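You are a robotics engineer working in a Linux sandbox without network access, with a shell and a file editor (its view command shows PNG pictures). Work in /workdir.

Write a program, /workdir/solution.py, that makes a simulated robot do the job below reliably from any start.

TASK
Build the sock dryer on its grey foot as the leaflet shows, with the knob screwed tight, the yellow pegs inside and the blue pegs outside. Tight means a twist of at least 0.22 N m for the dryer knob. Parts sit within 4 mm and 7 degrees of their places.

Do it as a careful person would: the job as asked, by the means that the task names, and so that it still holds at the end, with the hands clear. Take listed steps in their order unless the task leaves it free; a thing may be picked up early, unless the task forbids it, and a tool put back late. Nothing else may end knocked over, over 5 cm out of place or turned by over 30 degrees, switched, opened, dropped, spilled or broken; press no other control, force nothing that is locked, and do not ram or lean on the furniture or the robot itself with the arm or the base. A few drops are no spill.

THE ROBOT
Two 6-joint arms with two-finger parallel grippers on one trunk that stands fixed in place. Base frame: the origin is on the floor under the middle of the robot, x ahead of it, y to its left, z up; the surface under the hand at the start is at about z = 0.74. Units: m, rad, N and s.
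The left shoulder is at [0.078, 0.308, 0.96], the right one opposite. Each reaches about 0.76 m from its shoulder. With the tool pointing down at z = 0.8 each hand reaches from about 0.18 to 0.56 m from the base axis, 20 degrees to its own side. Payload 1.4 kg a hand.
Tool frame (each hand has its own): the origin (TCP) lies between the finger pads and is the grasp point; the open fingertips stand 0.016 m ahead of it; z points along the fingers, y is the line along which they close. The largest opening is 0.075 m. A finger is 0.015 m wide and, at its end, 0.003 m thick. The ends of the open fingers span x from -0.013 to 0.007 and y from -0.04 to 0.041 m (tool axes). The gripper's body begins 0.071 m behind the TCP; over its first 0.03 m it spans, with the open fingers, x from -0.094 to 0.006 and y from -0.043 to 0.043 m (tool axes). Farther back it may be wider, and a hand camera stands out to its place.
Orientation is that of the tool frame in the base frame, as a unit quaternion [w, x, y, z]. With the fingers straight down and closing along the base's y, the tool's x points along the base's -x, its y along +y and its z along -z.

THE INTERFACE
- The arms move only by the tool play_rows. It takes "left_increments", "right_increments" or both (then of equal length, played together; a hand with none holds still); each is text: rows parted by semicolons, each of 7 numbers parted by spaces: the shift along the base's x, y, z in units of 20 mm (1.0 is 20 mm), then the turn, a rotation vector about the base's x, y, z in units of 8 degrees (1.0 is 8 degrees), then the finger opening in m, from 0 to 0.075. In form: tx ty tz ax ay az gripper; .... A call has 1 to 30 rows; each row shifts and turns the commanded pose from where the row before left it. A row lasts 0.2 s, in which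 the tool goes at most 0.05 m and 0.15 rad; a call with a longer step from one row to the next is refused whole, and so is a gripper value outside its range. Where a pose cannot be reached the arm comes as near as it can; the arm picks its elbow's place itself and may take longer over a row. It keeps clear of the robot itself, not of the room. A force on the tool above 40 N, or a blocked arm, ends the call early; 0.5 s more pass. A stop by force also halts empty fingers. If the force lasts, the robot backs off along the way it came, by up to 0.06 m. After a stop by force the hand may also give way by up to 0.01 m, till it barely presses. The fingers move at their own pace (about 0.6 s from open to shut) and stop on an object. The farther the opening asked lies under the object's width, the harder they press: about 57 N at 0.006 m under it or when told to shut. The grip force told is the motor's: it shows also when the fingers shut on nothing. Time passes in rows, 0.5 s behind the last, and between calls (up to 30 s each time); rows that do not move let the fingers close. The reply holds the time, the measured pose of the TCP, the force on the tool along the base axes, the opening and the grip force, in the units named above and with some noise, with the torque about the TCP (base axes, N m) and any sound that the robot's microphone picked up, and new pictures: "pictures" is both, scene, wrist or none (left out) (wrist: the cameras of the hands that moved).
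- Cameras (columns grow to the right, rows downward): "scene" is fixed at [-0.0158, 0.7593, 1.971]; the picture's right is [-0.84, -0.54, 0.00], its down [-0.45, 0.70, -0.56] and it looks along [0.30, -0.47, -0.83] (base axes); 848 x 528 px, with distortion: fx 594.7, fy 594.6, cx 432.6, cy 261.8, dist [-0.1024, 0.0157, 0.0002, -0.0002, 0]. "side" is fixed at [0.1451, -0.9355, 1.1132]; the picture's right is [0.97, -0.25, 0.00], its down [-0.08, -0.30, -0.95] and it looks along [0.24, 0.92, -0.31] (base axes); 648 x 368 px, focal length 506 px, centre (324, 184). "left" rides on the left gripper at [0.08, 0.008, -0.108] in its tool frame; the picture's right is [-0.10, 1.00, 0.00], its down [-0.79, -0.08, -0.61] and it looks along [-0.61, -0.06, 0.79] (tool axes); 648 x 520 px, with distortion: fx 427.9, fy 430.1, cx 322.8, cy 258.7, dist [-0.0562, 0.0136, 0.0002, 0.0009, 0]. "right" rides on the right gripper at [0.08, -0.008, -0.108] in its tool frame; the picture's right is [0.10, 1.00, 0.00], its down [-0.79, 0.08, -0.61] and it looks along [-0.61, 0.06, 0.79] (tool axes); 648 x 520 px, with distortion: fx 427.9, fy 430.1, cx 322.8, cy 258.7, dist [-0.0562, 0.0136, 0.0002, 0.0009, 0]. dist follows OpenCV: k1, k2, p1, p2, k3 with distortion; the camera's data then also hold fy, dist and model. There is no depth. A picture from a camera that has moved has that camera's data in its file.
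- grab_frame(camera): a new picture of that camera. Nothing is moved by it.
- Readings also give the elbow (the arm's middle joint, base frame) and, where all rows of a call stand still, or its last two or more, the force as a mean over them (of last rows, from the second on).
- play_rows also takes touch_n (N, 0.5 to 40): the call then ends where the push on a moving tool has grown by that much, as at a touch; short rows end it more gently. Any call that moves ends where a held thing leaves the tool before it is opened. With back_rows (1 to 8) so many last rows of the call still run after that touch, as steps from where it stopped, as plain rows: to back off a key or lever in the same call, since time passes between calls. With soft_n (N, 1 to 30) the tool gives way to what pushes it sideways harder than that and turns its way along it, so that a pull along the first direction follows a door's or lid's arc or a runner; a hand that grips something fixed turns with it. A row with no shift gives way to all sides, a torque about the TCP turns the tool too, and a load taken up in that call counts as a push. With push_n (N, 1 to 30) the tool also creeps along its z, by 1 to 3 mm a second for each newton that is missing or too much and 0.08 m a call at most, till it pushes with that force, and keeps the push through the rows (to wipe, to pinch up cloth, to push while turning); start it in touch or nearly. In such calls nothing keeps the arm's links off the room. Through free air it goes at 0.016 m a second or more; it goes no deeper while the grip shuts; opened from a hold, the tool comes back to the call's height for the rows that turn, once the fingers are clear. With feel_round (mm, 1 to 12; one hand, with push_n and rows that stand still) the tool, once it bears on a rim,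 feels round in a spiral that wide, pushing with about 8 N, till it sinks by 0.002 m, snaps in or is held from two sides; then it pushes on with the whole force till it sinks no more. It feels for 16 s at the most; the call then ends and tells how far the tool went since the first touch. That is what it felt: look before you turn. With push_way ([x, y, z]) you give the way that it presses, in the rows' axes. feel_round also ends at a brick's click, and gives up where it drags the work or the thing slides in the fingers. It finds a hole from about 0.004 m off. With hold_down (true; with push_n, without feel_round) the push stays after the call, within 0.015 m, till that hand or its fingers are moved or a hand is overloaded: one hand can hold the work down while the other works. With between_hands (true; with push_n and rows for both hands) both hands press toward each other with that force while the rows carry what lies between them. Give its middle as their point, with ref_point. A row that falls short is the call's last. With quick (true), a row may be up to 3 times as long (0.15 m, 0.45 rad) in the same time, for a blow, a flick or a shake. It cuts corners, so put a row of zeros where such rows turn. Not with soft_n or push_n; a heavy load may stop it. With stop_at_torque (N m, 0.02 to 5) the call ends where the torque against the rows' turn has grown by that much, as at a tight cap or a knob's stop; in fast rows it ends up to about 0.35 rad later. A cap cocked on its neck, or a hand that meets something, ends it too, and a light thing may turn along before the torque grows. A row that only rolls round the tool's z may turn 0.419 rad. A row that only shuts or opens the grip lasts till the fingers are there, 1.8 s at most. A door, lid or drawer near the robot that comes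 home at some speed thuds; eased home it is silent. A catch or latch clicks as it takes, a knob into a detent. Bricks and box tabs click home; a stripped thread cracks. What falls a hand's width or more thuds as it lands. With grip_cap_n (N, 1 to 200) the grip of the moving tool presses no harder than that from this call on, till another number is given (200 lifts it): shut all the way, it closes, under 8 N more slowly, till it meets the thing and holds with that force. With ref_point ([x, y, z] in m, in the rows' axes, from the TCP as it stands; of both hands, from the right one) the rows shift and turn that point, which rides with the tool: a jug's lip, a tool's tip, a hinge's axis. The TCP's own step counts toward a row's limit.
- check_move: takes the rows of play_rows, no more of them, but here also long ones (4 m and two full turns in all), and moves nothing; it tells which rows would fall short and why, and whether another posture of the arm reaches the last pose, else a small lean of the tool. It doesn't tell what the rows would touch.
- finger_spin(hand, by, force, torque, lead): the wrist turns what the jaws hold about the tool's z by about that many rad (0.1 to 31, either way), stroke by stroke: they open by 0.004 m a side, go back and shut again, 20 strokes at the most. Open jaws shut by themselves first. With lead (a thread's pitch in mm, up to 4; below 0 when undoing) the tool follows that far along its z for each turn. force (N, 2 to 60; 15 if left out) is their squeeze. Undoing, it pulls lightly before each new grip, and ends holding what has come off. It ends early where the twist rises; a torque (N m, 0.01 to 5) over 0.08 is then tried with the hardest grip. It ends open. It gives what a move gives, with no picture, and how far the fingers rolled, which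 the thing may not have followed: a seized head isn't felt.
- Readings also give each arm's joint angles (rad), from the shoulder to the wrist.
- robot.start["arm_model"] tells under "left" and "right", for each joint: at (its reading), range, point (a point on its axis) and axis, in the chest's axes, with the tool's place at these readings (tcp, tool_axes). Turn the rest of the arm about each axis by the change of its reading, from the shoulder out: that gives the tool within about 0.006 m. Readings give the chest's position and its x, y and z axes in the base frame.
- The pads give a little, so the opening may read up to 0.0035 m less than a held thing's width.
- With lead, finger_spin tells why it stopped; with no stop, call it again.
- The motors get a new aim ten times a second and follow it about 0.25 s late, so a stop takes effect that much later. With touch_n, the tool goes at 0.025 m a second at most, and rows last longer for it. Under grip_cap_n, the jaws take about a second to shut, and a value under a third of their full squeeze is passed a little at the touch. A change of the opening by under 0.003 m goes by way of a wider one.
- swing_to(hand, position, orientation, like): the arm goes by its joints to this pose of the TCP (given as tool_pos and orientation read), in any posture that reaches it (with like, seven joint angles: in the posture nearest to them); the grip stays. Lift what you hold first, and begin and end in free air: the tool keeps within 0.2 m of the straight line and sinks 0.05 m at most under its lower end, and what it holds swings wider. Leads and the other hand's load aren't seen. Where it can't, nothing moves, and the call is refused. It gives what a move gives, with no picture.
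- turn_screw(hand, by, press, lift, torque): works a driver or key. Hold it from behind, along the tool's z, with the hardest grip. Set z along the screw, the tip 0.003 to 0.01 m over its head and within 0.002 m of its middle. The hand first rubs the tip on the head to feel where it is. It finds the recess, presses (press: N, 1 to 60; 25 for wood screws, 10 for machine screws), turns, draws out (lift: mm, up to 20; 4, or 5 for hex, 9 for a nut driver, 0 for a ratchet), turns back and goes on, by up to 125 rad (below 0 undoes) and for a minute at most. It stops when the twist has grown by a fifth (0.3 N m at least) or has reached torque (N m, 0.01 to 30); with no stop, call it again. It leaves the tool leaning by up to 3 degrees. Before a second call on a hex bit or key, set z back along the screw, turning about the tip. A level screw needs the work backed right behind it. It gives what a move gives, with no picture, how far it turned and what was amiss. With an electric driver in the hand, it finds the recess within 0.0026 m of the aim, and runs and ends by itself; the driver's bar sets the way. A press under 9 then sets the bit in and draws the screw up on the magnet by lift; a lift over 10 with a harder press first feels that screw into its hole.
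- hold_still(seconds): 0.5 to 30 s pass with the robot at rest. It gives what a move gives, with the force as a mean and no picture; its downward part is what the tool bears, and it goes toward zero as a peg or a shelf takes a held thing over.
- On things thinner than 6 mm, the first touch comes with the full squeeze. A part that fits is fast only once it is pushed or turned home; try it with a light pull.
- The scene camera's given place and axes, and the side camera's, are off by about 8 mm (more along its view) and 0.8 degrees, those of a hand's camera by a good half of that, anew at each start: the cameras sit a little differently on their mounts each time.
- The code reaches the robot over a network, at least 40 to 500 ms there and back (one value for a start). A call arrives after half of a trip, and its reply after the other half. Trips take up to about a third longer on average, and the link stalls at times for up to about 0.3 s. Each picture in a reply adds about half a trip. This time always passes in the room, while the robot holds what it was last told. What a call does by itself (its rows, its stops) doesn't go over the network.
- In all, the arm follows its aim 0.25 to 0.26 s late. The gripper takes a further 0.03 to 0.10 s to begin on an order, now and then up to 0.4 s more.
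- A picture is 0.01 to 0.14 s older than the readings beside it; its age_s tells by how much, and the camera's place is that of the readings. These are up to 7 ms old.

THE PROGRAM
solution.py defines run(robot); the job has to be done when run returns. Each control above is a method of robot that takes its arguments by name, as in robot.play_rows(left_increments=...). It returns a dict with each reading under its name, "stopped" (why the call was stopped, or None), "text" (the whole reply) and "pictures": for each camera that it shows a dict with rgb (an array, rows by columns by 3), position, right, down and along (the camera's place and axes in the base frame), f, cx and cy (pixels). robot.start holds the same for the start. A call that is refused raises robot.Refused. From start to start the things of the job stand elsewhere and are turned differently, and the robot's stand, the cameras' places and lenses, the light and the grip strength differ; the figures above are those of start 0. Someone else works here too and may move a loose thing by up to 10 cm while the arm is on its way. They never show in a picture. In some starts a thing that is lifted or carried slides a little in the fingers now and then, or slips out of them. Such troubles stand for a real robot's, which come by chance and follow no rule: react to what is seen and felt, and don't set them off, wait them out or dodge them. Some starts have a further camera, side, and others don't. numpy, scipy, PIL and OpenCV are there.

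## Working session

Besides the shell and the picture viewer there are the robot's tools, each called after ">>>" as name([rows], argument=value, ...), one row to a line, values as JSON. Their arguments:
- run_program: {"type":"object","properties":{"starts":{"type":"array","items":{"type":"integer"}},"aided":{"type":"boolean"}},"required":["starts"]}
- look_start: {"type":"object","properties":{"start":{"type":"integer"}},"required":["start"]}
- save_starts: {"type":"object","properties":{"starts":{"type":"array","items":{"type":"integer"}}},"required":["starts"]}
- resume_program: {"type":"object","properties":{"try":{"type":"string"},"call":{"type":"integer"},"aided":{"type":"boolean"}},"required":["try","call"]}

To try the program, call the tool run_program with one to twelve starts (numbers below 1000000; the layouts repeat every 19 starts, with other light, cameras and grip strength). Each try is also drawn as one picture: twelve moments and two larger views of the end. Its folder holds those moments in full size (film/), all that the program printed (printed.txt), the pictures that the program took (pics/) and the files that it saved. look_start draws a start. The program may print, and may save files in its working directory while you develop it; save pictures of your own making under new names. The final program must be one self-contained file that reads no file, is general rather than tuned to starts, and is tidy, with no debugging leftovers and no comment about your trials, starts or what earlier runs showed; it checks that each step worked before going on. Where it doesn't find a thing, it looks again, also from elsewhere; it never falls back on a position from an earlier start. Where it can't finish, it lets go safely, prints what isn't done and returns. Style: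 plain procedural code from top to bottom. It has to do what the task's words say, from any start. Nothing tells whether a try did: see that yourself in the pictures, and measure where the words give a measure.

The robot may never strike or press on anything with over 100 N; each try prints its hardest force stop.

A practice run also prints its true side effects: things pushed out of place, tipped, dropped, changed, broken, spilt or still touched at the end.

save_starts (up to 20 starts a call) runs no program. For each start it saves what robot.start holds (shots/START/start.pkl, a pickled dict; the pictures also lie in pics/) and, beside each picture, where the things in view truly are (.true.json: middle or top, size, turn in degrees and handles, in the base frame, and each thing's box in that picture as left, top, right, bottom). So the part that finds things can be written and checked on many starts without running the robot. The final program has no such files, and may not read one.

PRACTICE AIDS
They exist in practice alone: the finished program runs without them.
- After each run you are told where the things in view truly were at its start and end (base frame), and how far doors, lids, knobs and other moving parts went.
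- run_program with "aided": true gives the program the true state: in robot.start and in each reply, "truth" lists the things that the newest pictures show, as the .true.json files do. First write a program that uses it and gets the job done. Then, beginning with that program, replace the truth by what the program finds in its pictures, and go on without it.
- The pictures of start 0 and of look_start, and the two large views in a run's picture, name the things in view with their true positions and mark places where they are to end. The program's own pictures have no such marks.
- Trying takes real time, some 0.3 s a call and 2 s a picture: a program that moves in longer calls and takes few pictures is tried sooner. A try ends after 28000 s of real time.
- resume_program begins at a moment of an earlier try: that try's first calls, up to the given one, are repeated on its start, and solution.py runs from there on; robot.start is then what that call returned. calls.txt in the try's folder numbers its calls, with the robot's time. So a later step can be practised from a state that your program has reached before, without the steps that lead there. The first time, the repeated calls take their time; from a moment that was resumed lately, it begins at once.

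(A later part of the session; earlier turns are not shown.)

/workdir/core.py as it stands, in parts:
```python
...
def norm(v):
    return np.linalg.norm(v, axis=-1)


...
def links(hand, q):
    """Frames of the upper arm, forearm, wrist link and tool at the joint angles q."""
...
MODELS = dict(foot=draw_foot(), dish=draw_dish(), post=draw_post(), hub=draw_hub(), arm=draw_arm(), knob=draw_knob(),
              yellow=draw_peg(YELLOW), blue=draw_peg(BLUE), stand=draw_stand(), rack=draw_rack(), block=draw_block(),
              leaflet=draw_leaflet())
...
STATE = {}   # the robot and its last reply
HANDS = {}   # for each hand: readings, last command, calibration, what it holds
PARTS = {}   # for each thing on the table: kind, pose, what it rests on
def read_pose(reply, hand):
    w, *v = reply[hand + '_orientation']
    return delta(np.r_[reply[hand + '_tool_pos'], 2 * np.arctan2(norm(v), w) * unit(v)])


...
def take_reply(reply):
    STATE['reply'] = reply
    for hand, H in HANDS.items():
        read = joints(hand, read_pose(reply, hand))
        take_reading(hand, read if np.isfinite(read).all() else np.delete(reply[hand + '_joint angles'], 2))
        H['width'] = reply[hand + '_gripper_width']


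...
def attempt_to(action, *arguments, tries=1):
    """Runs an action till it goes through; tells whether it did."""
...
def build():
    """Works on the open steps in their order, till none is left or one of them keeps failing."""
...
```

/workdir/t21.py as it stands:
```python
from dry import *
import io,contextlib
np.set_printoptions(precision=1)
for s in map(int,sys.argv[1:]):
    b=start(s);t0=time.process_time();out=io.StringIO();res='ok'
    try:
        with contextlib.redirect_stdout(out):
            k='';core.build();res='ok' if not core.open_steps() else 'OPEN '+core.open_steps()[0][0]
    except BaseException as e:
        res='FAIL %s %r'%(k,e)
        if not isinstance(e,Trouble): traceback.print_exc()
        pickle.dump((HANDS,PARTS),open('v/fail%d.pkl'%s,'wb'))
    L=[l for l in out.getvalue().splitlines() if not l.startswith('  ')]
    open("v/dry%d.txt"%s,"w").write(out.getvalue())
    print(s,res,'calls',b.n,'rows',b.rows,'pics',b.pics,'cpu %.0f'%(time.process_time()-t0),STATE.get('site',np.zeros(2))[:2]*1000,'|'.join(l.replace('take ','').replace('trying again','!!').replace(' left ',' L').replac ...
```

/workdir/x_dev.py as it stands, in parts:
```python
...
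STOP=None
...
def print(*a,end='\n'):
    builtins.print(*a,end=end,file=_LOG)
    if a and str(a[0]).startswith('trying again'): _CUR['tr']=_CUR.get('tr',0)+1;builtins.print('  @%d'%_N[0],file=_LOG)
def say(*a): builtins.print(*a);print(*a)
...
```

```bash
cd /workdir; cat src/80_job.py
```

```text
# ---------------------------------------------------------------- making room

BEST_SITE = np.array([0.295, 0.025])
DRYER_ROOM = make_model(TEAL, [MODELS['dish']['edges'][:, :14]],
                        [(0, 0, 119, 0, 18, 33), (0, 0, 70, 0, 0, 18), (0, 0, 12, 0, 33, 232)])
DRYER_BLOCKS = np.vstack([DRYER_ROOM['blocks'], np.array([0, 0, 121, 0, 215, 225]) * MM])
SMALL = ('arm', 'hub', 'knob')


def way_gap(name, sites):
    """For each site, the gap between a thing and the foot on its way there, and between it and the dish there."""
    foot, part = PARTS['foot']['T'][:3, 3], PARTS[name]
    ways = shift(foot + np.linspace(0, 1, 9)[:, None, None] * (sites - foot))
    gaps = gap_to(load_balls('foot', ways), part['model'], part['T'])
    way = np.where(gaps[1:].min(0) < gaps[0] - 0.001, gaps[1:].min(0), 0.05)
    balls = stuffing(DRYER_ROOM)
    return way, gap_to((sites[:, None] + balls[:, :3], balls[:, 3]), part['model'], part['T'])


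def choose_site():
    """Where the dryer is built: both hands must reach its top, and the dish needs room."""
    sites = np.mgrid[0.29:0.4:0.01, -0.04:0.14:0.01, TABLE:TABLE + 0.5].reshape(3, -1).T
    costs = norm((sites[:, :2] - BEST_SITE) * [60, 30])
    for name, part in PARTS.items():
        if name != 'foot' and part['on'] is None:
            way, room = way_gap(name, sites)
            if part['kind'] in SMALL:
                costs += 0.5 * ((way < 0.012) | (room < 0.022))
            else:
                costs += 400 * np.maximum(0.012 - way, 0) + (name != 'dish') * 400 * np.maximum(0.014 - room, 0)
    return sites[costs.argmin()]


def with_dryer(site):
    return np.vstack([ROOM, DRYER_BLOCKS + [site[0], site[1], 0, 0, TABLE, TABLE]])


def within_reach(name, room):
    costs = grips(PARTS[name]['kind'])['firm']
    return any((np.isfinite(taking_costs(hand, name, PARTS[name]['T'], costs, room=room))).sum() > 3 for hand in SIDE)


def free_spots(name, pose, turning):
    """Poses like this one on free spots of the table, well clear of the dryer and of the foot's way; the best first."""
    part, site, random = PARTS[name], STATE['site'], STATE['random']
    places = random.uniform([0.26, -0.48, 0], [0.55, 0.5, 0], (900, 3)) + UP * (TABLE - lowest_point(name, pose))
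    centred = shift(carry(pose, part['model']['middle']) * [-1, -1, 0]) @ pose
    spots = shift(places) @ turn(2, random.normal(0, turning, len(places))) @ centred
    balls = load_balls(name, spots)
    gap = np.min([clearance(balls, [name], ROOM[1:]), gap_to(balls, DRYER_ROOM, shift(site))] +
                 [gap_to(balls, MODELS['foot'], shift(p)) for p in np.linspace(PARTS['foot']['T'][:3, 3], site, 5)], 0)
    costs = 4 * norm((places - middle_of(part))[:, :2]) + 3 * np.maximum(places[:, 0] - 0.42, 0)
    costs += 60 * (0.05 - gap) + 9 * (gap < 0.02)
    return spots[np.argsort(costs)[:min((gap > 0.02).sum(), 50)]]


def move_aside(name):
    """Lays a small part on a free spot."""
    part, table = PARTS[name], grips(PARTS[name]['kind'])
    spots = free_spots(name, part['T'], 1.2)
    best = (np.inf, None, None, None)
    for hand in SIDE:
        costs = taking_costs(hand, name, part['T'], table['cost'] + part['failed'])
        for rank, spot in enumerate(spots):
            if costs.min() + 0.03 * rank < best[0]:
                total = taking_costs(hand, name, spot, costs, 60, with_dryer(STATE['site'])) + 0.03 * rank
                best = min(best, (total.min(), hand, total.argmin(), spot), key=lambda b: b[0])
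    _, hand, number, spot = best
    if hand is None:
        study(name)
        raise Trouble('no way to move the ' + name)
    print('aside', name, hand, '%.1f' % _)  # DEBUG
    take_up(hand, name, number)
    put_away(hand, [spot])


def set_down(hand, spot, will_tip):
    H = HANDS[hand]
    name = H['holds']
    travel(hand, shift(UP * 0.035) @ spot @ inv(H['grasp']))
    slide_to(hand, shift(UP * 0.006) @ spot @ inv(H['grasp']))
    press(hand, [shift(-UP * 0.003) @ spot @ inv(H['grasp'])], [NONE])
    let_go(hand, 'loose', back=STANDOFF)
    PARTS[name]['failed'] = 0
    note(name, spot, [])
    if will_tip:
        study(name, take_picture(hand))
    else:
        locate(take_picture(hand), name)


def put_away(hand, wanted=()):
    """Lays down what a hand holds: where it is wanted, or in a pose in which it rests, or else as low as it can."""
    H = HANDS[hand]
    name, part = H['holds'], PARTS[H['holds']]
    rests = rests_of(part['kind'])[::2]
    anyhow = [pointing(NONE, 0, lean * DEG) @ turn(0, roll * DEG) @ H['grasp'] for lean in range(-30, 76, 15)
              for roll in (-40, 0, 40)]
    for given, poses in ((wanted, []), ([T for on, T, _ in part['homes'] if on is None], rests), ([], anyhow)):
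        spots = np.array([*given, *[T for pose in poses for T in free_spots(name, pose, 3)], EYE])
        at, middles = spots @ inv(H['grasp']), carry(spots, part['model']['middle'])
        costs = 4 * norm(middles - middle_of(part)) + 150 * (middles[:, 2] - TABLE) * (poses is anyhow)
        costs = np.where(clearance(load_balls(name, spots), [name]) > -0.004, costs, np.inf)
        keys = np.stack([at, at @ shift(-UP * STANDOFF), shift(UP * 0.04) @ at], 1)
        costs = stance_costs(hand, keys, np.full(len(at), H['held_width'] + 0.01), costs, [name], least=0)
        if np.isfinite(costs.min()):
            return set_down(hand, spots[costs.argmin()], poses is anyhow)
    raise Trouble('no place to lay the %s down' % name)


def slide_foot(site):
    """The foot is too heavy to lift; it is drawn over the table by its boss, and turned square to the robot."""
    table, start = grips('foot'), PARTS['foot']['T']
    goal = shift(site) @ turn(2, heading(start) - wrap(heading(start), np.pi / 2))
    best = (np.inf, None, None)
    for hand in SIDE:
        costs = table['cost'] + table['placing'] + 0.2 * (hand == 'right') + PARTS['foot']['failed']
        for share in (0, 0.5, 1):
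            costs = taking_costs(hand, 'foot', blend(start, goal, share), costs, 600)
        best = min(best, (costs.min(), hand, costs.argmin()), key=lambda b: b[0])
    _, hand, number = best
    if hand is None:
        raise Trouble('cannot reach the foot')
    if gap_to_other_hand(hand, gripper_balls(goal @ table['pose'][number], OPEN)) < 0.05:
        park(OTHER[hand])
    take(hand, 'foot', number)
    target = goal @ inv(HANDS[hand]['grasp'])
    upright, lead = tool(hand), lead_for(hand, UP * 6.0, middle_of(PARTS['foot']))
    for _ in range(40):
        now = error_about(upright[:3, 3], tool(hand), upright) * [1, 1, 0, 0, 0, 1]
        miss = error_about(upright[:3, 3], target, upright) * [1, 1, 0, 0, 0, 1] - now
        if norm(miss[:3]) < 0.0055 and abs(miss[5]) < 3 * DEG or norm(STATE['reply'][hand + '_ft_force']) > 26:
            break
        share = min(1, 0.016 / (norm(miss[:3]) + 1e-9), 0.2 / (abs(miss[5]) + 1e-9))
        step = shift(upright[:3, 3]) @ delta(now + share * miss) @ shift(-upright[:3, 3]) @ upright
        aims = np.linspace(HANDS[hand]['q'], joints_for(hand, step), 4)[[1, 2, 3, 3]] + lead
        if send({hand: links(hand, aims)[3]}):
            break
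        lead = aims[-1] - HANDS[hand]['q']
    let_go(hand, 'loose', back=STANDOFF)
    T = PARTS['foot']['T']
    note('foot', shift([*T[:2, 3], TABLE]) @ turn(2, heading(T)), [])
    set_opening(hand, OPEN)
    locate(look(hand), 'foot')


def make_room():
    """One move toward a clear site with the foot on it."""
    if holder():
        return put_away(holder())
    if missing():
        look_for_lost()
    if 'foot' not in PARTS:
        raise Trouble('cannot find the foot')
    site, foot = STATE.setdefault('site', choose_site()), PARTS['foot']['T']
    placed = norm(foot[:3, 3] - site) < 0.012 and abs(wrap(heading(foot), np.pi / 2)) < 7 * DEG
    small = [name for name, part in PARTS.items() if part['kind'] in SMALL]
    for name in small:
        way, room = way_gap(name, (foot[:3, 3] if placed else site)[None])
        if way[0] < 0.012 or room[0] < (0.012 if placed else 0.022):
            return move_aside(name)
    if not placed:
        return slide_foot(site)
    for name in small:
        if not PARTS[name].get('reach_checked'):
            PARTS[name]['reach_checked'] = True
            if not within_reach(name, with_dryer(site)) and within_reach(name, ROOM):
                return move_aside(name)
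    STATE['room_made'] = True


# ---------------------------------------------------------------- the job

ORDER = ('dish', 'post', 'hub', 'arm', 'knob', 'yellow', 'blue')


def holder():
    return next((hand for hand in SIDE if HANDS[hand]['holds']), None)


def fetch(kind):
    """Takes up the part of this kind that is easiest to fit."""
    loose = [name for name in names_of(kind) if PARTS[name]['state'] == 'loose']
    if not loose:
        look_for_lost()
        raise Trouble('no %s at hand' % kind)
    goals = goals_for(kind)
    cost, hand, number, _, name = min([(*plan_direct(name, goals), name) for name in loose], key=lambda p: p[0])
    for other in loose if cost > 3.5 else []:
        plans = (cost, hand, number, name), (*plan_hand_over(other, goals), other)
        cost, hand, number, name = min(plans, key=lambda p: p[0])
        if np.isfinite(cost):
            break
    if hand is None:
        return move_aside(loose[STATE['random'].integers(len(loose))])
    print('take', name, hand, '%.1f' % cost)  # DEBUG
    take_up(hand, name, number)


def check_seat(pic, name):
    """Makes sure by sight that a part which has been let go sits in its place."""
    part = PARTS[name]
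    height = lowest_seen(pic, name, SEATED[part['kind']])
    if np.isinf(height):
        part['state'] = 'loose'
        find_dryer()
        lose(name)
        look_for_lost()
        raise Trouble('the %s was not seen in its place' % name)
    if height > SEATED[part['kind']]:
        part.update(state='loose', T=part['T'] @ shift(UP * height))
        raise Trouble('the %s is not home' % name)


def fit_one(kind):
    """Fits one more part of this kind, going on from whatever a hand holds."""
    if holder() and PARTS[HANDS[holder()]['holds']]['kind'] != kind:
        return put_away(holder())
    if not holder():
        return fetch(kind)
    hand = holder()
    place = choose_place(hand)
    if place is None:
        hand = hand_over(hand, goals_for(kind))
        place = choose_place(hand)
    if place is None:
        raise Trouble('cannot reach the place of the ' + kind)
    on, seat = place
    name = HANDS[hand]['holds']
    put_in(hand, on, seat)
    PARTS[name]['place'] = place
    let_go(hand, 'fitted', on)
    set_pose(name, PARTS[on]['T'] @ seat)
    check_seat(take_picture(hand), name)


def inspect():
    """A last look at the finished dryer; a peg that has left its place is fitted again."""
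    pic = find_dryer()
    for name in fitted('yellow') + fitted('blue'):
        check_seat(pic, name)
    for hand in SIDE:
        park(hand)
    STATE['inspected'] = True


# ---------------------------------------------------------------- when something goes wrong

def back_off(hand):
    """Draws a hand out of a tight place: up or back, or sideways if only the robot is near."""
    H = HANDS[hand]
    place, H['place'] = H['place'], None
    if H['holds'] and place and not attempt_to(draw_out, hand, *place):
        depth = FITS[PARTS[H['holds']]['kind']][0]
        slide_to(hand, shift(UP * (depth + 0.009)) @ tool(hand), 0.008, free=False)
    if not H['holds'] and H['opening'] == 0 and H['width'] > 0.004:
        relax(hand, H['width'] + 0.01)
    for _ in range(4):
        if travel_gap(hand, H['q']) < 0.006:
            now = tool(hand)
            ways = [UP * 0.025] + [-0.03 * now[:3, 2]] * (not H['holds'])
            if clearance(present_balls(hand, H['q']), room=ROOM[:1]) > 0.006 and not HANDS[OTHER[hand]]['holds']:
                ways += list(0.025 * turns(8)[:, :3, 0])
            q = joints_for(hand, shift(np.array(ways)[:, None] * [[0.3], [0.6], [1]]) @ now)
            gaps = np.where(slack(q).min(1) > 0, travel_gap(hand, np.nan_to_num(q)).mean(1), -1)
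            if gaps.max() > travel_gap(hand, H['q']) - 0.001:
                slide_to(hand, shift(ways[gaps.argmax()]) @ now, 0.008, free=False)


def check_foot():
    """The dish hides the foot, which may have been moved; so the dish is laid down and the foot is looked at."""
    put_away(holder())
    STATE['room_made'] = False
    locate(picture_of(carry(PARTS['foot']['T'], MODELS['foot']['edges'][::3, :3]), 0.18, 0.28, ['foot']), 'foot')


def recover(troubles):
    """After a trouble: the hands back off, what is lost is looked for, and a grip that keeps failing is given up."""
    slipped = [H for hand, H in HANDS.items() if has_slipped(hand)]
    for H in slipped:
        lose(H['holds'])
        H['holds'] = None
    for hand in sorted(SIDE, key=lambda h: bool(HANDS[h]['holds'])):
        back_off(hand)
    if slipped:
        look_for_lost()
    for hand in free_hands() if troubles > 1 else []:
        park(hand)
    if holder() and HANDS[holder()]['holds'] == 'dish':
        check_foot()
    if holder() and troubles % 4 == 0:
        put_away(holder())
        look_for_lost()


def attempt_to(action, *arguments, tries=1):
    """Runs an action till it goes through; tells whether it did."""
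    for _ in range(tries):
        try:
            action(*arguments)
            return True
        except Exception as trouble:
            print('trying again:', trouble)
            if not isinstance(trouble, Trouble): print(traceback.format_exc())  # DEBUG
    return False


def lower_and_open(hand):
    """The last resort for a held thing: it goes straight down till it touches something, and is let go there."""
    fall = lowest_point(HANDS[hand]['holds'], PARTS[HANDS[hand]['holds']]['T']) - TABLE + 0.004
    follow({hand: straight(hand, shift(-UP * fall) @ tool(hand))[1:]}, free=False, touch_n=6)
    let_go(hand, 'loose')


def withdraw():
    """Leaves both hands empty and clear of everything."""
    attempt_to(recover, 1, tries=2)
    for hand in SIDE:
        if HANDS[hand]['holds']:
            attempt_to(lambda: HANDS[hand]['holds'] and put_away(hand), tries=3) or attempt_to(lower_and_open, hand)
    for hand in [*SIDE, *SIDE]:
        attempt_to(park, hand)


# ---------------------------------------------------------------- the whole job

def open_steps():
    """The steps of the leaflet that are still open, in their order: name, function, arguments."""
    steps = [] if STATE.get('room_made') else [('the foot', make_room)]
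    for kind in ORDER:
        steps += [('%s %d' % (kind, k + 1), fit_one, kind) for k in range(len(fitted(kind)), WANTED[kind])]
        if kind == 'knob' and 'twist' not in PARTS.get('knob', {}):
            steps.append(('tightening the knob', tighten))
    return steps + ([] if STATE.get('inspected') else [('the last look', inspect)])


def build():
    """Works on the open steps in their order, till none is left or one of them keeps failing."""
    rounds, troubles = {}, {}
    while open_steps():
        name, *step = open_steps()[0]
        rounds[name] = rounds.get(name, 0) + 1
        if rounds[name] > 48 or troubles.get(name, 0) > 15:
            return
        if not attempt_to(*step):
            troubles[name] = troubles.get(name, 0) + 1
            attempt_to(recover, troubles[name], tries=3)


def run(robot):
    set_up(robot)
    if attempt_to(survey, robot):
        build()
    withdraw()
    left = [step[0] for step in open_steps()]
    print('Not done: ' + ', '.join(left) if left else 'The sock dryer is built.')
```

```bash
cd /workdir; sed -n 100,300p src/70_handle.py; cat x_dev.py; ls runs/031_start148 | grep -E "cp|f05" | tr '\n' ' '; sed -n 520,532p runs/031_start148/calls.txt | cut -c1-200
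```

```text
        note(name, shift(middle + moved[:3] * [1, 1, 0]) @ turn(2, turned) @ shift(-middle) @ part['T'], [(pic, found)])
        calibrate()
    return place_camera(pic)['T'] @ seen


def find_again(model, names, enough=0.5):
    """Finds a thing that stands upright, first where it was and then round about; gives its pose and the picture."""
    before = shift(PARTS[names[0]]['T'][:3, 3]) @ turn(2, heading(PARTS[names[0]]['T']))
    rests = turn(2, np.arange(-42, 45, 6) * DEG)
    for far in (0.3, 0.4, 0.46):
        pic = picture_of(carry(before, model['edges'][::6, :3]), far - 0.08, far, names)
        support, T, _ = identify([pic], model, before, rests, False, names)
        if support <= enough and far > 0.35:
            support, T, _ = max((identify([pic], model, shift(0.06 * way) @ before, rests, True, names)
                                 for way in turns(8)[:, :3, 0]), key=lambda found: found[0])
        if support > enough:
            print('  again', names[0], '%d' % (support * 100), (error_about(before[:3, 3], T, before) * [1e3, 1e3, 1e3, 57, 57, 57]).round(1))  # DEBUG
            return T, pic
    raise Trouble('cannot see the ' + names[0])


def lose(name):
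    STATE.update(lost=[PARTS[name], *STATE['lost']], lost_at=middle_of(PARTS[name]))
    forget(name)


def look_in_hole(part, on, T, seat):
    """Looks whether a lost part sits in a hole; till the pictures tell, the hands keep clear as if it did."""
    heights = [0] if seat is None else np.arange(0, FITS[part['kind']][0], 0.012)
    name, last = new_name(part['kind']), NONE
    for first in (True, False):
        add_part(name, part['kind'], T, on)
        try:
            if first and seat is not None and fitted('hub'):   # the dryer may have been drawn along
                find_dryer()
                T = PARTS[on]['T'] @ seat
            pic = picture_of(carry(T, part['model']['edges'][::3, :3]), 0.2, 0.32, [on, name],
                             liking=lambda sight: -0.3 * sight[:, 2] - np.abs(sight @ last))
        finally:
            forget(name)
        last = unit((T[:3, 3] - pic['T'][:3, 3]) * [1, 1, 0])
        found = max((track(pic, part['model'], T @ shift(UP * height), [0.004] * 3 + [0.03] * 3, 0.012)
                     for height in heights), key=lambda f: f['evidence'])
        if found['score'] > 0.6 and found['count'] > 15:
            add_part(name, part['kind'], found['T'], on)
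            PARTS[name]['homes'] = part['homes']
            if seat is not None:
                PARTS[name]['place'] = (on, seat)
                if lowest_seen(pic, name, SEATED[part['kind']]) <= SEATED[part['kind']]:
                    PARTS[name].update(state='fitted', T=T)
            return


def look_for_lost(pictures=()):
    """Looks for what is missing: first in the holes that the lost parts came from or were going to."""
    for part in STATE['lost']:
        for on, T, seat in part['homes']:
            if on in PARTS and part['kind'] in missing():
                T = T if seat is None else PARTS[on]['T'] @ seat
                middle = carry(T, part['model']['middle'])
                if norm(middle - middle_of(part)) < 0.09 and is_vacant(part['kind'], middle):
                    look_in_hole(part, on, T, seat)
    search(list(pictures), STATE['lost_at'])
    STATE['lost'] = [part for part in STATE['lost'] if part['kind'] in missing()]


def level_at(point):
    """The height of the table there, or of the dish's floor."""
    dish = PARTS['dish']['T'] if 'dish' in PARTS else shift(UP)
    inside = 0.02 < norm((point - dish[:3, 3])[:2]) < 0.11 and point[2] > dish[2, 3]
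    return dish[2, 3] + 0.0032 if inside else TABLE


def long_heading(name):
    axis = PARTS[name]['T'][:3, 0 if PARTS[name]['kind'] in ('arm', 'hub', 'foot', 'knob', 'dish') else 2]
    return np.arctan2(axis[1], axis[0])


def close_on(hand, name, at, grip, width, awkward=False):
    """Goes from the standoff to the pose 'at', shuts the fingers and checks that they have the thing."""
    H = HANDS[hand]
    stopped = slide_to(hand, at @ shift(-UP * 0.016))
    settle(hand, at @ shift(-UP * 0.016), 1.5 * MM, tries=2)
    stopped = stopped or slide_to(hand, at, 0.008, free=False)
    if not stopped and norm((tool(hand) - at)[:3, 3]) < 0.006:
        settle(hand, at, 1.1 * MM, tries=3)
        off = twist(inv(at) @ tool(hand))
        fingers(hand, 0)
        PARTS[name]['missed'] = H['width'] < 0.003
        if -0.004 < H['width'] - width < 0.0025 or awkward and 0.006 < H['width'] < max(width + 0.003, 0.022):
            H.update(holds=name, held_width=H['width'], slips_at=0.004 if awkward else H['width'] - 0.005,
                     grasp=inv(grip @ delta(off * [1, 0, 1, 0, 1, 0])))
            part = PARTS[name]
            if part['state'] == 'loose':
                part['homes'] = [(part['on'], part['T'], None)]
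            part.update(state='held', on=None, mark=None)
            take_reading(hand, H['motors'])
            return
    relax(hand, width + 2 * FINGER_GAP)
    slide_to(hand, tool(hand) @ shift(-UP * STANDOFF))
    raise Trouble('could not grip the ' + name)


def set_opening(hand, opening):
    if abs(HANDS[hand]['opening'] - opening) > 0.001:
        fingers(hand, opening)


def take(hand, name, number):
    """Grips a thing at rest with the grip of that number."""
    part, table = PARTS[name], grips(PARTS[name]['kind'])
    grip, width = table['pose'][number], table['width'][number]
    planned = part['T']
    if HANDS[hand]['opening'] > width + 2 * FINGER_GAP:
        set_opening(hand, width + 2 * FINGER_GAP)
    travel(hand, planned @ grip @ shift(-UP * STANDOFF))
    set_opening(hand, width + 2 * FINGER_GAP)
    T = locate(look(hand), name)
    moved = error_about(middle_of(part), T, planned)
    if norm(moved[:2]) > 0.008 or abs(moved[2]) > 0.012 or norm(moved[3:]) > 9 * DEG:
        print('  moved', (moved * [1e3, 1e3, 1e3, 57, 57, 57]).round())  # DEBUG
        raise Trouble('the %s lies otherwise than thought' % name)
    set_pose(name, T)
    try:
        close_on(hand, name, T @ grip, grip, width, table['cost'][number] >= AWKWARD)
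    except Trouble:
        part['failed'] = part['failed'] + 0.5 * (np.abs(table['pose'] - grip).max((1, 2)) < 0.2)
        if part.pop('missed', False) and not part['on']:
            study(name)
        raise


def take_up(hand, name, number):
    part, on = PARTS[name], PARTS[name]['on']
    take(hand, name, number)
    before = part['T']
    if 'place' in part:
        draw_out(hand, *part.pop('place'))
    else:
        slide_to(hand, lifted(name, on, tool(hand)), 0.008, free=False)
    if grips(part['kind'])['cost'][number] < AWKWARD:
        see_held(take_picture(hand), True)
    risen = (part['T'] - before)[2, 3]
    if on == 'block' and risen < 0.034:
        slide_to(hand, shift(UP * (0.002 - risen)) @ tool(hand), 0.008, free=False)
        let_go(hand, 'loose', on, STANDOFF)
        set_pose(name, PARTS[on]['T'] @ POST_IN_BLOCK)
        raise Trouble('the post slid in the fingers before it was out of its block')


def suits_opening(post, gripper, width):
    """Whether fingers this far apart can hold a post in this pose: its neck is narrower than its shaft."""
    over_shoulder = carry(inv(post) @ gripper, np.outer([0.014, -0.005], UP))[:, 2].min() - 0.177
    return -0.005 < over_shoulder < 0.035 if width < 0.013 else over_shoulder < 0.005


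def fit_held(pic, hand, may_be_twin):
    """Finds a thing in the fingers, with either camera; it may have slid or swung in them. None if out of sight."""
    H, own = HANDS[hand], pic['hand'] == hand
    gripper, part = pic['tool' if own else 'other_tool'], PARTS[H['holds']]
    model, guess, pad = part['model'], gripper @ H['grasp'], gripper @ shift(UP * 0.008)
    covers = covers_for(pic, carry(guess, model['middle']), model['size'], [H['holds']], 0)
    if len(outline(pic, model, guess, covers)[0]) < 20:
        return None

    def best_near(T, swings, reach, doubt):
        swung = pad @ turn(1, np.multiply(swings, DEG)) @ inv(pad) @ T
        starts = scan(pic, model, swung, reach + 25 * (not own), covers)
        doubt = np.hypot(doubt, BETWEEN_ARMS * (not own))
        fits = [fit(pic, model, T, pad, doubt, covers, start, (8, 6, 4, 3, 2, 2)) for _, start in starts[:4]]
        return max([*fits, fit(pic, model, T, pad, doubt, covers)], key=lambda f: f['evidence'])

    found = best_near(guess, [0], 8, IN_GRIP)
    if found['match'] < 0.85:
        slid = best_near(guess, range(-45, 46, 5), 50, SLID_IN_GRIP)
        better = slid['evidence'] > found['evidence'] + 4 + 0.05 * found['count'] and slid['lead'] > found['lead'] + 3
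        least = 35 if part['kind'] in HEADS else 15   # a peg's head alone doesn't show how the peg is turned
        if better and slid['count'] > least and advantage(slid, found) > -2:
            found = slid
    rivals = [(T @ twin, [0], 8, IN_GRIP) for twin in TWINS.get(part['kind'], []) * may_be_twin
              for T in (guess, found.get('T', guess))]
    if part['kind'] == 'arm' and found['match'] < 0.7 and may_be_twin:
        rivals += [(guess @ shift([along, 0, 0]), [-10, -5, 0, 5, 10], 40, SLID_IN_GRIP)
                   for along in (-0.04, -0.02, 0.02, 0.04)]
    if part['kind'] == 'post':   # only its shoulder shows how far it has slid along itself
        unslid = found.get('T', guess) @ shift(UP * (inv(found.get('T', guess)) @ guess)[2, 3])
        poses = [unslid @ shift(UP * along * MM) for along in (0, -4, 4, -8, 8, -12, 12, *range(-16, -61, -4))]
        rivals += [(T, [0], 5, IN_GRIP) for T in poses if suits_opening(T, gripper, H['width'])]
        if not suits_opening(found.get('T', guess), gripper, H['width']):
            found = dict(NO_FIT, T=guess)
    margin = 2 if part['kind'] == 'post' else 9
    for T, *search_range in rivals:
        if gap_to(gripper_balls(inv(T) @ gripper, H['width'] + 0.004), model, EYE) > -0.002:
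            rival = best_near(T, *search_range)
            if rival['lead'] > max(found['lead'], 0) + margin and advantage(rival, found) > 0:
                found = rival
    return found


def see_held(pic, may_be_twin=False):
    """Measures how the thing sits in the fingers of the hand that took the picture."""
import pickle,time,os,traceback,builtins
STOP=None
MAXCALLS=1400
VERBOSE=False
np.set_printoptions(precision=1,suppress=True,linewidth=200)
_TXT=open('texts.txt','w',buffering=1);_LOG=open('log.txt','w',buffering=1);_N=[0];_P=[0];_CUR={}
def print(*a,end='\n'):
    builtins.print(*a,end=end,file=_LOG)
    if a and str(a[0]).startswith('trying again'): _CUR['tr']=_CUR.get('tr',0)+1;builtins.print('  @%d'%_N[0],file=_LOG)
def say(*a): builtins.print(*a);print(*a)
class _Robot:
    def __init__(s,r): s.r=r;s.start=r.start;s.Refused=r.Refused
    def __getattr__(s,k):
        def f(**kw):
            _N[0]+=1;_CUR['n']=_CUR.get('n',0)+1
            if _CUR['n']>MAXCALLS: raise SystemExit('too many calls')
            r=getattr(s.r,k)(**kw)
            builtins.print(_N[0],k,{a:(b.count(';')+1 if 'incr' in a else b) for a,b in kw.items()},r.get('text','')[:1500].replace('\n',' | '),file=_TXT)
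            if 'out of reach' in r.get('text',''): print('  [%d %s]'%(_N[0],r['text'].split('out of reach')[1].split('\n')[0][36:]))
            if r.get('stopped'): print('  [%d stopped: %s]'%(_N[0],r['stopped']))
            for key in r:
                if 'sound' in key and r[key]: print('  [%d %s]'%(_N[0],r[key]))
            if r.get('truth'): _CUR['truth']=r['truth']
            return r
        return f
def _overlay():
    p=_CUR.pop('pic',None)
    if p is None: return
    pickle.dump(dict(pic={a:b for a,b in p.items() if a not in('layers','drawn','rgb','fits','snap')},fits=p.pop('fits',{}),snap=p.pop('snap',None)),open('f%04d.pkl'%p['n'],'wb'))
    im=cv2.resize((255*(p['rgb'][...,::-1]/255.)**0.75).astype(np.uint8),None,fx=2,fy=2,interpolation=cv2.INTER_CUBIC);t=''
    for key,(uv,cr,sc) in p.pop('drawn',{}).items():
        t+=' %s%d'%(key,sc*100)
        for u,c in zip(uv,cr): cv2.circle(im,tuple((((u+.5)*2-.5)*16).astype(int)),16,(0,200,255) if c else (0,0,255),-1,cv2.LINE_AA,4)
    im=im[::-1,::-1].copy();cv2.putText(im,'%d'%p['n']+t,(4,30),0,1,(0,255,255),2);cv2.imwrite('o%04d.jpg'%p['n'],im,[1,88])
_take=take_picture;_fit=fit;_OPEN=[]
def take_picture(hand,pic=None):
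    while len(_OPEN)>1: _CUR['pic']=_OPEN.pop(0);_overlay()
    p=_take(hand,pic);p['n']=_N[0];_OPEN.append(p);_P[0]+=1
    p['snap']=({h:{a:b for a,b in v.items() if a not in('lens','prior')} for h,v in HANDS.items()},{n:dict(v,model=None,failed=0) for n,v in PARTS.items()})
    return p
def fit(pic,model,guess,axes,doubt,covers,start=None,spans=(6,4,3,2,2)):
    f=_fit(pic,model,guess,axes,doubt,covers,start,spans)
    if f['count'] and any(pic is p for p in _OPEN):
        key=next((k for k,m in list(MODELS.items())+list(HEADS.items()) if np.array_equal(m['blocks'],model['blocks'])),'f')[:3]+('' if len(model['blocks'])!=2 or model['colour']!=PLAIN else '%d'%(carry(guess,model['middle'])[:2].sum()*25%10))
        _,_,uv,_,cr=outline(pic,model,f['T'],covers);old=pic.setdefault('fits',{}).get(key)
        if old is None or f['evidence']>old['evidence']:
            pic.setdefault('drawn',{})[key]=(uv,cr,f['match']);pic['fits'][key]=dict(T=f['T'],guess=guess,axes=axes,doubt=doubt,cov=covers,match=f['match'],score=f['score'],count=f['count'],evidence=f['evidence'],n=len(model['edges']))
    return f
def checkpoint(k):
    S={a:b for a,b in STATE.items() if a not in('robot','aligned','reply')};H={h:dict(v,lens={a:b for a,b in v['lens'].items() if a not in('layers','drawn','fits','snap')}) for h,v in HANDS.items()}
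    pickle.dump((k,_N[0],S,H,{n:dict(p,model=None) for n,p in PARTS.items()}),open('cp%d.pkl'%_N[0],'wb'));print('== step',k,'call',_N[0],'pics',_P[0],'cpu %.0f'%time.process_time())
_open=open_steps
def open_steps():
    s=_open();k=s[0][0] if s else 'end'
    if k!=_CUR.get('step') and 'lens' in HANDS['left']: _CUR['step']=k;checkpoint(k)
    if k==STOP: raise SystemExit('stop')
    return s
_run=run
def run(robot):
    try: _run(_Robot(robot))
    except BaseException as e:
        print(traceback.format_exc());say('ended:',repr(e)[:200])
    say('step',_CUR.get('step'),'calls',_N[0],'cpu %.0f'%time.process_time(),'troubles',_CUR.get('tr',0))
    while _OPEN: _CUR['pic']=_OPEN.pop(0);_overlay()
cp127.pkl cp15.pkl cp161.pkl cp189.pkl cp234.pkl cp277.pkl cp328.pkl cp368.pkl cp401.pkl cp500.pkl cp97.pkl f0500.pkl f0503.pkl f0509.pkl f0513.pkl f0515.pkl f0520.pkl f0523.pkl f0526.pkl f0532.pkl f0534.pkl f0536.pkl f0538.pkl f0541.pkl f0543.pkl f0545.pkl f0547.pkl f0549.pkl f0551.pkl f0553.pkl f0555.pkl f0560.pkl f0567.pkl f0569.pkl f0571.pkl f0572.pkl f0574.pkl f0578.pkl f0580.pkl f0598.pkl 520 981.2 s grab_frame
521 987.9 s play_rows
522 988.8 s play_rows
523 989.0 s grab_frame
524 996.1 s play_rows
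525 996.9 s play_rows
526 997.0 s grab_frame
527 999.5 s play_rows
528 1001.3 s play_rows
529 1007.6 s play_rows
530 1013.8 s play_rows
531 1015.0 s play_rows
532 1015.2 s grab_frame
```

```bash
cd /workdir; grep -n "" runs/031_start148/log.txt | sed -n '/== step yellow 1/,+40p' | cut -c1-200; sed -n 526,531p runs/031_start148/texts.txt | cut -c1-420
```

```text
114:== step yellow 1 call 500 pics 90 cpu 79
115:take yellow6 right 1.1
116:    align r 87 90 n44 [-0.2 -2.3  0.7  0.1 -0.   0.4]
117:    align r 90 95 n46 [-0.1 -0.5  0.6  0.  -0.1  0.2]
118:
119:  peck yellow6 r [-0.   0.5 54.6]    [-0.2 -0.  40.7] [2. 1. 2.]
120:  push    [-2.1  0.3 -1.9] [0. 1. 1.]  SLID yellow6 [ 5. -1. -9.  0. -8. -0.] 88
121:    align r 88 76 n40 [ 0.3  2.4 -3.4  1.2  0.4  0.2]
122:  home [-0.4 -0.7  5. ]
123:
124:  sway 3    [-2.2 -0.9  5.7] [ 0. -1.  7.]  SLID yellow6 [ -2.  -0.  -0.  -0. -14.  -0.] 83
125:    align r 83 31 n15   home [ 8.8 -1.7 15.4]
126:
127:  sway 4    [-0.3 -2.7 17.2] [2. 1. 8.]  SLID yellow6 [ -3.   0.  11.  -0. -25.   0.] 93
128:    align r 93 51 n29   home [18.8 -3.7 30.2]
129:
130:  outtrying again: out of reach
131:  @526
132:
133:  outtrying again: out of reach
134:  @526
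135:  [529 stopped: stopped in row 23 (right hand): the held thing left the tool; the commanded pose is now the measured one]
136:trying again: the yellow6 slipped out of the right hand
137:  @529
138:not found so far: yellow
139:take yellow0 right 1.1
140:    align r 84 24 n8     align l 69 41 n30     align l 71 43 n31   again hub 66 [  3.1  26.1   0.    0.    0.  -14.9]
141:trying again: the place of the yellow0 is not where it was
142:  @574
143:    align r 88 66 n28 [ 0.5 -1.6 -0.   0.  -0.   0.3]
144:    align r 83 83 n37 [ 0.5 -1.3  0.6  0.2  0.1  0.8]
145:
146:  peck yellow0 r [-1.6  2.1 59.9]    [-7.5  3.6 60.6] [-2. -3. 15.]
147:  draw yellow0 r [-0.1 -5.5 61.8]    [-0.7  6.8 60.9] [-3.  0.  3.]    [ 0.1  3.8 59.9] [ 2. -1.  8.]    [-1.9  2.1 59.8] [ 1. -2. 12.]
148:  sway 2    [ 1.1 -0.8 59.9] [-2. -1.  6.]    [-1.1  0.4 59.8] [ 1. -1. 11.]    align r 86 83 n35 [ 0.6 -1.7 -0.7  0.2  0.   0.4]
149:    align l 82 82 n81 [-0.1  1.  -1.7 -0.   0.1 -0.1]
150:
151:  peck yellow0 r [-4.   1.4 62.2]trying again: the yellow0 touches sooner than thought
152:  @606
153:
154:  out    [-3.4  1.2 52.7] [-2. -0.  1.]
526 grab_frame {'camera': 'right'} taken
527 play_rows {'pictures': 'none', 'right_increments': 6} clock: 999.5 | left_tool_pos: [0.2417, 0.4596, 0.9677] | left_orientation: [0.009, -0.316, 0.949, -0.002] | left_ft_force: [0.5, -0.4, 0.1] | left_torque: [-0.01, -0.01, 0.01] | left_gripper_width: 0.0752 | left_finger_force: 0.1 | left_joint angles: [-0.716, 0.038, 0.0, 1.833, 1.255, 1.56, -0.072] | left_elbow: [0.0818, 0.321, 1.2231] | right_tool_pos: [0.296
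528 play_rows {'pictures': 'none', 'right_increments': 6} clock: 1001.3 | left_tool_pos: [0.2417, 0.4595, 0.9677] | left_orientation: [0.009, -0.316, 0.949, -0.002] | left_ft_force: [1.3, 0.0, -1.3] | left_torque: [0.05, -0.02, -0.01] | left_gripper_width: 0.0752 | left_finger_force: 0.2 | left_joint angles: [-0.716, 0.038, 0.0, 1.833, 1.255, 1.56, -0.072] | left_elbow: [0.0818, 0.321, 1.2231] | right_tool_pos: [0.29
529 play_rows {'pictures': 'none', 'right_increments': 28} clock: 1007.6 | left_tool_pos: [0.2419, 0.4593, 0.9676] | left_orientation: [0.01, -0.316, 0.949, -0.001] | left_ft_force: [-0.7, -1.1, -0.9] | left_torque: [-0.01, 0.03, 0.01] | left_gripper_width: 0.0752 | left_finger_force: 0.1 | left_joint angles: [-0.714, 0.038, 0.0, 1.833, 1.255, 1.56, -0.072] | left_elbow: [0.0818, 0.321, 1.2231] | right_tool_pos: [0.4
530 play_rows {'pictures': 'none', 'right_increments': 26} clock: 1013.8 | left_tool_pos: [0.2418, 0.4595, 0.9676] | left_orientation: [0.009, -0.316, 0.949, -0.002] | left_ft_force: [-0.3, -0.5, 1.1] | left_torque: [-0.02, -0.02, -0.01] | left_gripper_width: 0.0752 | left_finger_force: 0.0 | left_joint angles: [-0.714, 0.038, 0.0, 1.833, 1.255, 1.56, -0.072] | left_elbow: [0.0818, 0.321, 1.2231] | right_tool_pos: [0
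531 play_rows {'pictures': 'none', 'right_increments': 1} clock: 1015.0 | left_tool_pos: [0.2418, 0.4595, 0.9676] | left_orientation: [0.009, -0.316, 0.949, -0.002] | left_ft_force: [-0.4, -0.2, -0.1] | left_mean force: [0.22, -0.08, 0.21] | left_torque: [0.01, -0.03, 0.05] | left_gripper_width: 0.0752 | left_finger_force: 0.0 | left_joint angles: [-0.714, 0.038, 0.0, 1.833, 1.255, 1.56, -0.072] | left_elbow: [0.0818
```

```bash
cd /workdir; cat src/20_move.py | sed -n 55,218p
```

```text
    H['turned_at'] = H['q'][0]
    if H['holds']:
        PARTS[H['holds']]['T'] = tool(hand) @ H['grasp']


def take_reply(reply):
    STATE['reply'] = reply
    for hand, H in HANDS.items():
        read = joints(hand, read_pose(reply, hand))
        take_reading(hand, read if np.isfinite(read).all() else np.delete(reply[hand + '_joint angles'], 2))
        H['width'] = reply[hand + '_gripper_width']


def set_up(robot):
    PARTS.clear()
    STATE.clear()
    STATE.update(robot=robot, sightings=[], absent=[], lost=[], lost_at=np.array([0.35, 0, 0]),
                 random=np.random.default_rng(1))
    for hand in SIDE:
        HANDS[hand] = dict(sent=read_pose(robot.start, hand), sag=USUAL_SAG, was_stopped=False,
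                           turned_at=robot.start[hand + '_joint angles'][0], errors=np.zeros(len(ERROR_SIZES)),
                           mount=CAMERA_MOUNT[hand], opening=OPEN, holds=None, place=None)
    take_reply(robot.start)


def commands(hand, path, idle):
    """Poses to command so that the sticky joints follow the path, and each joint's last direction."""
    H = HANDS[hand]
    lead = np.zeros(6) if idle else (joints(hand, H['sent']) - H['q'] - H['sag']) / STICTION
    lead = np.clip(np.nan_to_num(lead), -1, 1)
    aims = []
    for before, q in zip([H['q'], *path], path):
        lead = np.clip(lead + (q - before) / 1e-3, -1, 1)
        aims.append(q + H['sag'] + STICTION * lead)
    return links(hand, np.clip(aims, LOWEST + 0.005, HIGHEST - 0.005))[3], lead


def rows_between(poses, openings):
    steps = [np.r_[b[:3, 3] - a[:3, 3], twist(b @ inv(a))[3:]] for a, b in zip(poses, poses[1:])]
    return np.c_[np.array(steps) / np.repeat([0.02, 8 * DEG], 3), openings]


def send(poses, **options):
    """Plays the commanded poses of one or both hands; returns why the robot stopped, or None."""
    tables = {h: rows_between([HANDS[h]['sent'], *P], [HANDS[h]['opening']] * len(P)) for h, P in poses.items()}
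    size = np.max([np.maximum(norm(t[:, :3]) / 2.4, norm(t[:, 3:6]) / 1.05) for t in tables.values()], 0)
    pieces = size.astype(int) + 1
    for t in tables.values():
        t[:, :6] /= pieces[:, None]
    tables = {h: np.repeat(t, pieces, 0) for h, t in tables.items()}
    for first in range(0, pieces.sum(), 30):
        rows = {h + '_increments': ';'.join(' '.join('%.5f' % v for v in row) for row in t[first:first + 30])
                for h, t in tables.items()}
        reply = STATE['robot'].play_rows(pictures='none', **rows, **options)
        take_reply(reply)
        stopped = reply['stopped'] or 'out of reach' in reply['text'] and FELL_SHORT
        for hand, t in tables.items():
            H = HANDS[hand]
            for row in t[first:first + 30]:
                tcp = H['sent'][:3, 3]
                H['sent'] = delta(np.r_[tcp + 0.02 * row[:3], 8 * DEG * row[3:6]]) @ shift(-tcp) @ H['sent']
            if stopped:
                H['was_stopped'] = True
                H['sent'] = read_pose(reply, hand) if reply['stopped'] else links(hand, H['q'] + H['sag'])[3]
        for hand, H in HANDS.items():
            if has_slipped(hand):
                raise Trouble('the %s slipped out of the %s hand' % (H['holds'], hand))
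        if stopped:
            return stopped
    return None


def has_slipped(hand):
    H = HANDS[hand]
    return H['holds'] and H['opening'] == 0 and H['width'] < H['slips_at']


def follow(paths, free=True, **options):
    """Follows joint paths, one row a point. In free air it learns how far the joints sag."""
    count = max(len(path) for path in paths.values())
    plans = {h: commands(h, [*path, *[path[-1]] * (count - len(path))], False) for h, path in paths.items()}
    for hand, path in paths.items():
        swing = np.r_[HANDS[hand]['q'][0], np.array(path)[:, 0]]
        moving = np.nonzero(np.abs(np.diff(swing)) > 1e-6)[0]
        reversals = np.nonzero(np.diff(np.sign(np.diff(swing)[moving])))[0]
        HANDS[hand]['turned_at'] = swing[moving[reversals[-1] + 1] if len(reversals) else 0]
    stopped = send({h: plan[0] for h, plan in plans.items()}, **options)
    if free and not stopped:
        for hand, (_, lead) in plans.items():
            miss = np.clip(paths[hand][-1] - HANDS[hand]['q'], -0.015, 0.015)
            HANDS[hand]['sag'] = np.clip(HANDS[hand]['sag'] + 0.5 * miss * (np.abs(lead) > 0.9), -0.035, 0.035)
    return stopped


def revise_command(hand):
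    """After a stop the commanded pose is known only roughly; part of any unusual sag is put down to that."""
    H = HANDS[hand]
    sag = H['sag'] + 0.4 * H['was_stopped'] * (USUAL_SAG - H['sag'])
    before, after = links(hand, H['q'] + [H['sag'], sag])[3]
    H.update(sent=H['sent'] @ inv(before) @ after, sag=sag)


def paced(hand, corners, step=0.035):
    """A joint path through the corners, in rows that start and end gently."""
    corners = np.array(corners)
    fine = np.vstack([np.linspace(a, b, 8, endpoint=False) for a, b in zip(corners, corners[1:])] + [corners[-1]])
    moves = rows_between(links(hand, fine)[3], np.zeros(len(fine) - 1))
    cost = np.max([norm(moves[:, :3]) * 0.02 / step, norm(moves[:, 3:6]) * 1.15,
                   np.abs(np.diff(fine, axis=0)).max(1) / 0.16], 0)
    clock = np.r_[0, np.cumsum(cost + 1e-9)]
    rows = int(clock[-1]) + 3
    speed = np.minimum(np.minimum(np.arange(rows) + 1, 0.6 * (rows - np.arange(rows))), 2.0)
    times = np.cumsum(speed) / speed.sum() * clock[-1]
    return np.array([np.interp(times, clock, fine[:, j]) for j in range(6)]).T


def straight(hand, goal, start=None, step=0.01):
    """Joint angles along the straight line to the goal."""
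    start = tool(hand) if start is None else start
    way = twist(inv(start) @ goal)
    count = int(max(norm(way[:3]) / step, norm(way[3:]) / 0.08)) + 1
    return joints_for(hand, np.array([start @ delta(way * s) for s in np.linspace(0, 1, count + 1)]))


def slide_to(hand, goal, step=0.012, free=True):
    """Moves the tool along a straight line."""
    path = straight(hand, goal)
    if slack(path[1:]).min() < -0.02:
        raise Trouble('out of reach')
    make_way(hand, path)
    return follow({hand: paced(hand, path, step)}, free)


def settle(hand, goal, within=0.7 * MM, tip=(0, 0, 0), tries=4):
    """Nudges the tool till the point tip (tool frame) is where the goal puts it."""
    for _ in range(tries):
        now = tool(hand)
        if norm(carry(now, tip) - carry(goal, tip)) < within and norm(twist(inv(now) @ goal)[3:]) < 0.6 * DEG:
            return
        path = straight(hand, goal, step=0.004)[1:]
        if slack(path).min() < -0.02:
            raise Trouble('out of reach')
        if follow({hand: [*path, path[-1]]}):
            return


def lead_for(hand, force, point):
    """How far the aims must lead the soft joints for the tool to push at that point with this force."""
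    T = tool_at(hand, HANDS[hand]['q'] + np.vstack([np.zeros(6), np.eye(6) * 1e-5]))
    moves = carry(T[1:] @ inv(T[0]), point) - point
    return moves @ force / 1e-5 / STIFFNESS


def relax(hand, opening=None):
    """Takes the arm's push off whatever it touches; then sets the fingers, if an opening is given."""
    rest = commands(hand, [HANDS[hand]['q']], True)[0]
    send({hand: rest})
    if opening is not None:
        fingers(hand, opening)


def fingers(hand, opening, **options):
    HANDS[hand]['opening'] = float(np.clip(opening, 0, OPEN))
    send({hand: [HANDS[hand]['sent']]}, **options)
```

```bash
cd /workdir; cat > x_res.py <<'EOF'
CP='/workdir/runs/031_start148/cp500.pkl';CALL=529;STOP='yellow 3'
def survey(robot):
    k,_,S,H,A=pickle.load(open(CP,'rb'));STATE.update(S);HANDS.update(H)
    H2,A=pickle.load(open('/workdir/runs/031_start148/f0526.pkl','rb'))['snap']
    for h in H2: HANDS[h].update(H2[h])
    PARTS.update({n:dict(p,model=MODELS[p['kind']]) for n,p in A.items()})
    STATE['lost']=[];HANDS['right']['place']=None
    _N[0]=CALL;take_reply(robot.start)
    for h,H in HANDS.items():
        H['sent']=read_pose(robot.start,h) if h=='right' else H['sent']
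        if norm((H['sent']-read_pose(robot.start,h))[:3,3])>.02: H['sent']=links(h,H['q']+H['sag'])[3]
    attempt_to(recover,1,tries=3)
    say({n:p['state'] for n,p in PARTS.items()})
EOF
python build.py x_dev.py && (timeout 400 python t21.py 0 11 > d1.txt 2>&1 &) ; sleep 3; cp core.py /tmp/core_keep.py; python - <<'EOF'
import re
print(open('/workdir/build.py').read())
EOF
```

```text
3095 lines
import glob,sys
src=''.join(open(f).read() for f in sorted(glob.glob('/workdir/src/[0-9]*.py')))
open('/workdir/core.py','w').write(src)
extra=''.join('\n'+open(f).read() for f in sys.argv[1:])
open('/workdir/solution.py','w').write(src+extra)
print(len(src.splitlines()),'lines')
```

```bash
cd /workdir; sleep 5; python build.py x_dev.py x_res.py
```

```text
3095 lines
```

>>> resume_program(try="031_start148", call=529)

```text
start 148: the program ran to its end; ended at 2254 s after 596 calls; force stops 0; side effects: none; picture: runs/032_start148/film.png
truly, at the start (base frame, m): dryer foot middle [0.457, -0.091, 0.766], turned 89.0 degrees; drip dish middle [0.282, 0.287, 0.753], turned -94.0 degrees; square post middle [0.476, 0.22, 0.855], turned -97.0 degrees; dryer hub middle [0.275, 0.073, 0.751], turned 13.0 degrees; dryer arm middle [0.341, -0.083, 0.749], turned -93.0 degrees; yellow sock peg middle [0.421, -0.239, 0.788], turned -88.0 degrees; blue sock peg middle [0.469, -0.237, 0.788], turned -88.0 degrees; dryer arm middle [0.188, -0.051, 0.749], turned -65.0 degrees; yellow sock peg middle [0.423, -0.285, 0.788], turned -88.0 degrees; blue sock peg middle [0.471, -0.283, 0.788], turned -88.0 degrees; dryer arm middle [0.547, -0.423, 0.749], turned 33.0 degrees; yellow sock peg middle [0.473, -0.329, 0.788], turned -88.0 degrees; blue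 sock peg middle [0.425, -0.331, 0.788], turned -88.0 degrees; dryer arm middle [0.318, -0.465, 0.749], turned -149.0 degrees; yellow sock peg middle [0.475, -0.375, 0.788], turned -88.0 degrees; blue sock peg middle [0.427, -0.377, 0.788], turned -88.0 degrees
truly, at the end (base frame, m): dryer foot middle [0.292, 0.042, 0.766], turned 70.0 degrees; drip dish middle [0.292, 0.042, 0.771], turned -114.0 degrees; square post middle [0.292, 0.042, 0.865], turned -110.0 degrees; dryer hub middle [0.292, 0.042, 0.944], turned -22.0 degrees; dryer arm middle [0.354, 0.019, 0.95], turned -20.0 degrees; yellow sock peg middle [0.472, 0.011, 0.749], turned 94.0 degrees; blue sock peg middle [0.467, -0.236, 0.788], turned -88.0 degrees; dryer arm middle [0.265, -0.017, 0.95], turned -116.0 degrees; yellow sock peg middle [0.35, 0.02, 0.945], turned -19.0 degrees; blue sock peg middle [0.469, -0.282, 0.788], turned -87.0 degrees; dryer arm middle [0.313, 0.104, 0.95], turned 72.0 degrees; yellow sock peg middle [0.266, -0.014, 0.945], turned 64.0 degrees; blue sock peg middle [0.423, -0.33, 0.788], turned -87.0 degrees; dryer arm middle [0.231, 0.066, 0.95], turned 159.0 degrees; yellow sock peg middle [0.234, 0.064, 0.945], turned -23.0 degrees; blue sock peg middle [0.425, -0.376, 0.788], turned -87.0 degrees
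{'foot': 'loose', 'dish': 'fitted', 'stand': 'fixed', 'yellow0': 'loose', 'yellow1': 'loose', 'blue2': 'loose', 'blue3': 'loose', 'blue4': 'loose', 'blue5': 'loose', 'yellow7': 'loose', 'block': 'fixed', 'post': 'fitted', 'leaflet': 'fixed', 'hub': 'fitted', 'knob': 'fitted', 'rack': 'fixed', 'arm0': 'fitted', 'arm1': 'fitted', 'arm2': 'fitted', 'arm3': 'fitted'}
ended: SystemExit('stop')
step yellow 3 calls 1125 cpu 94 troubles 8
```

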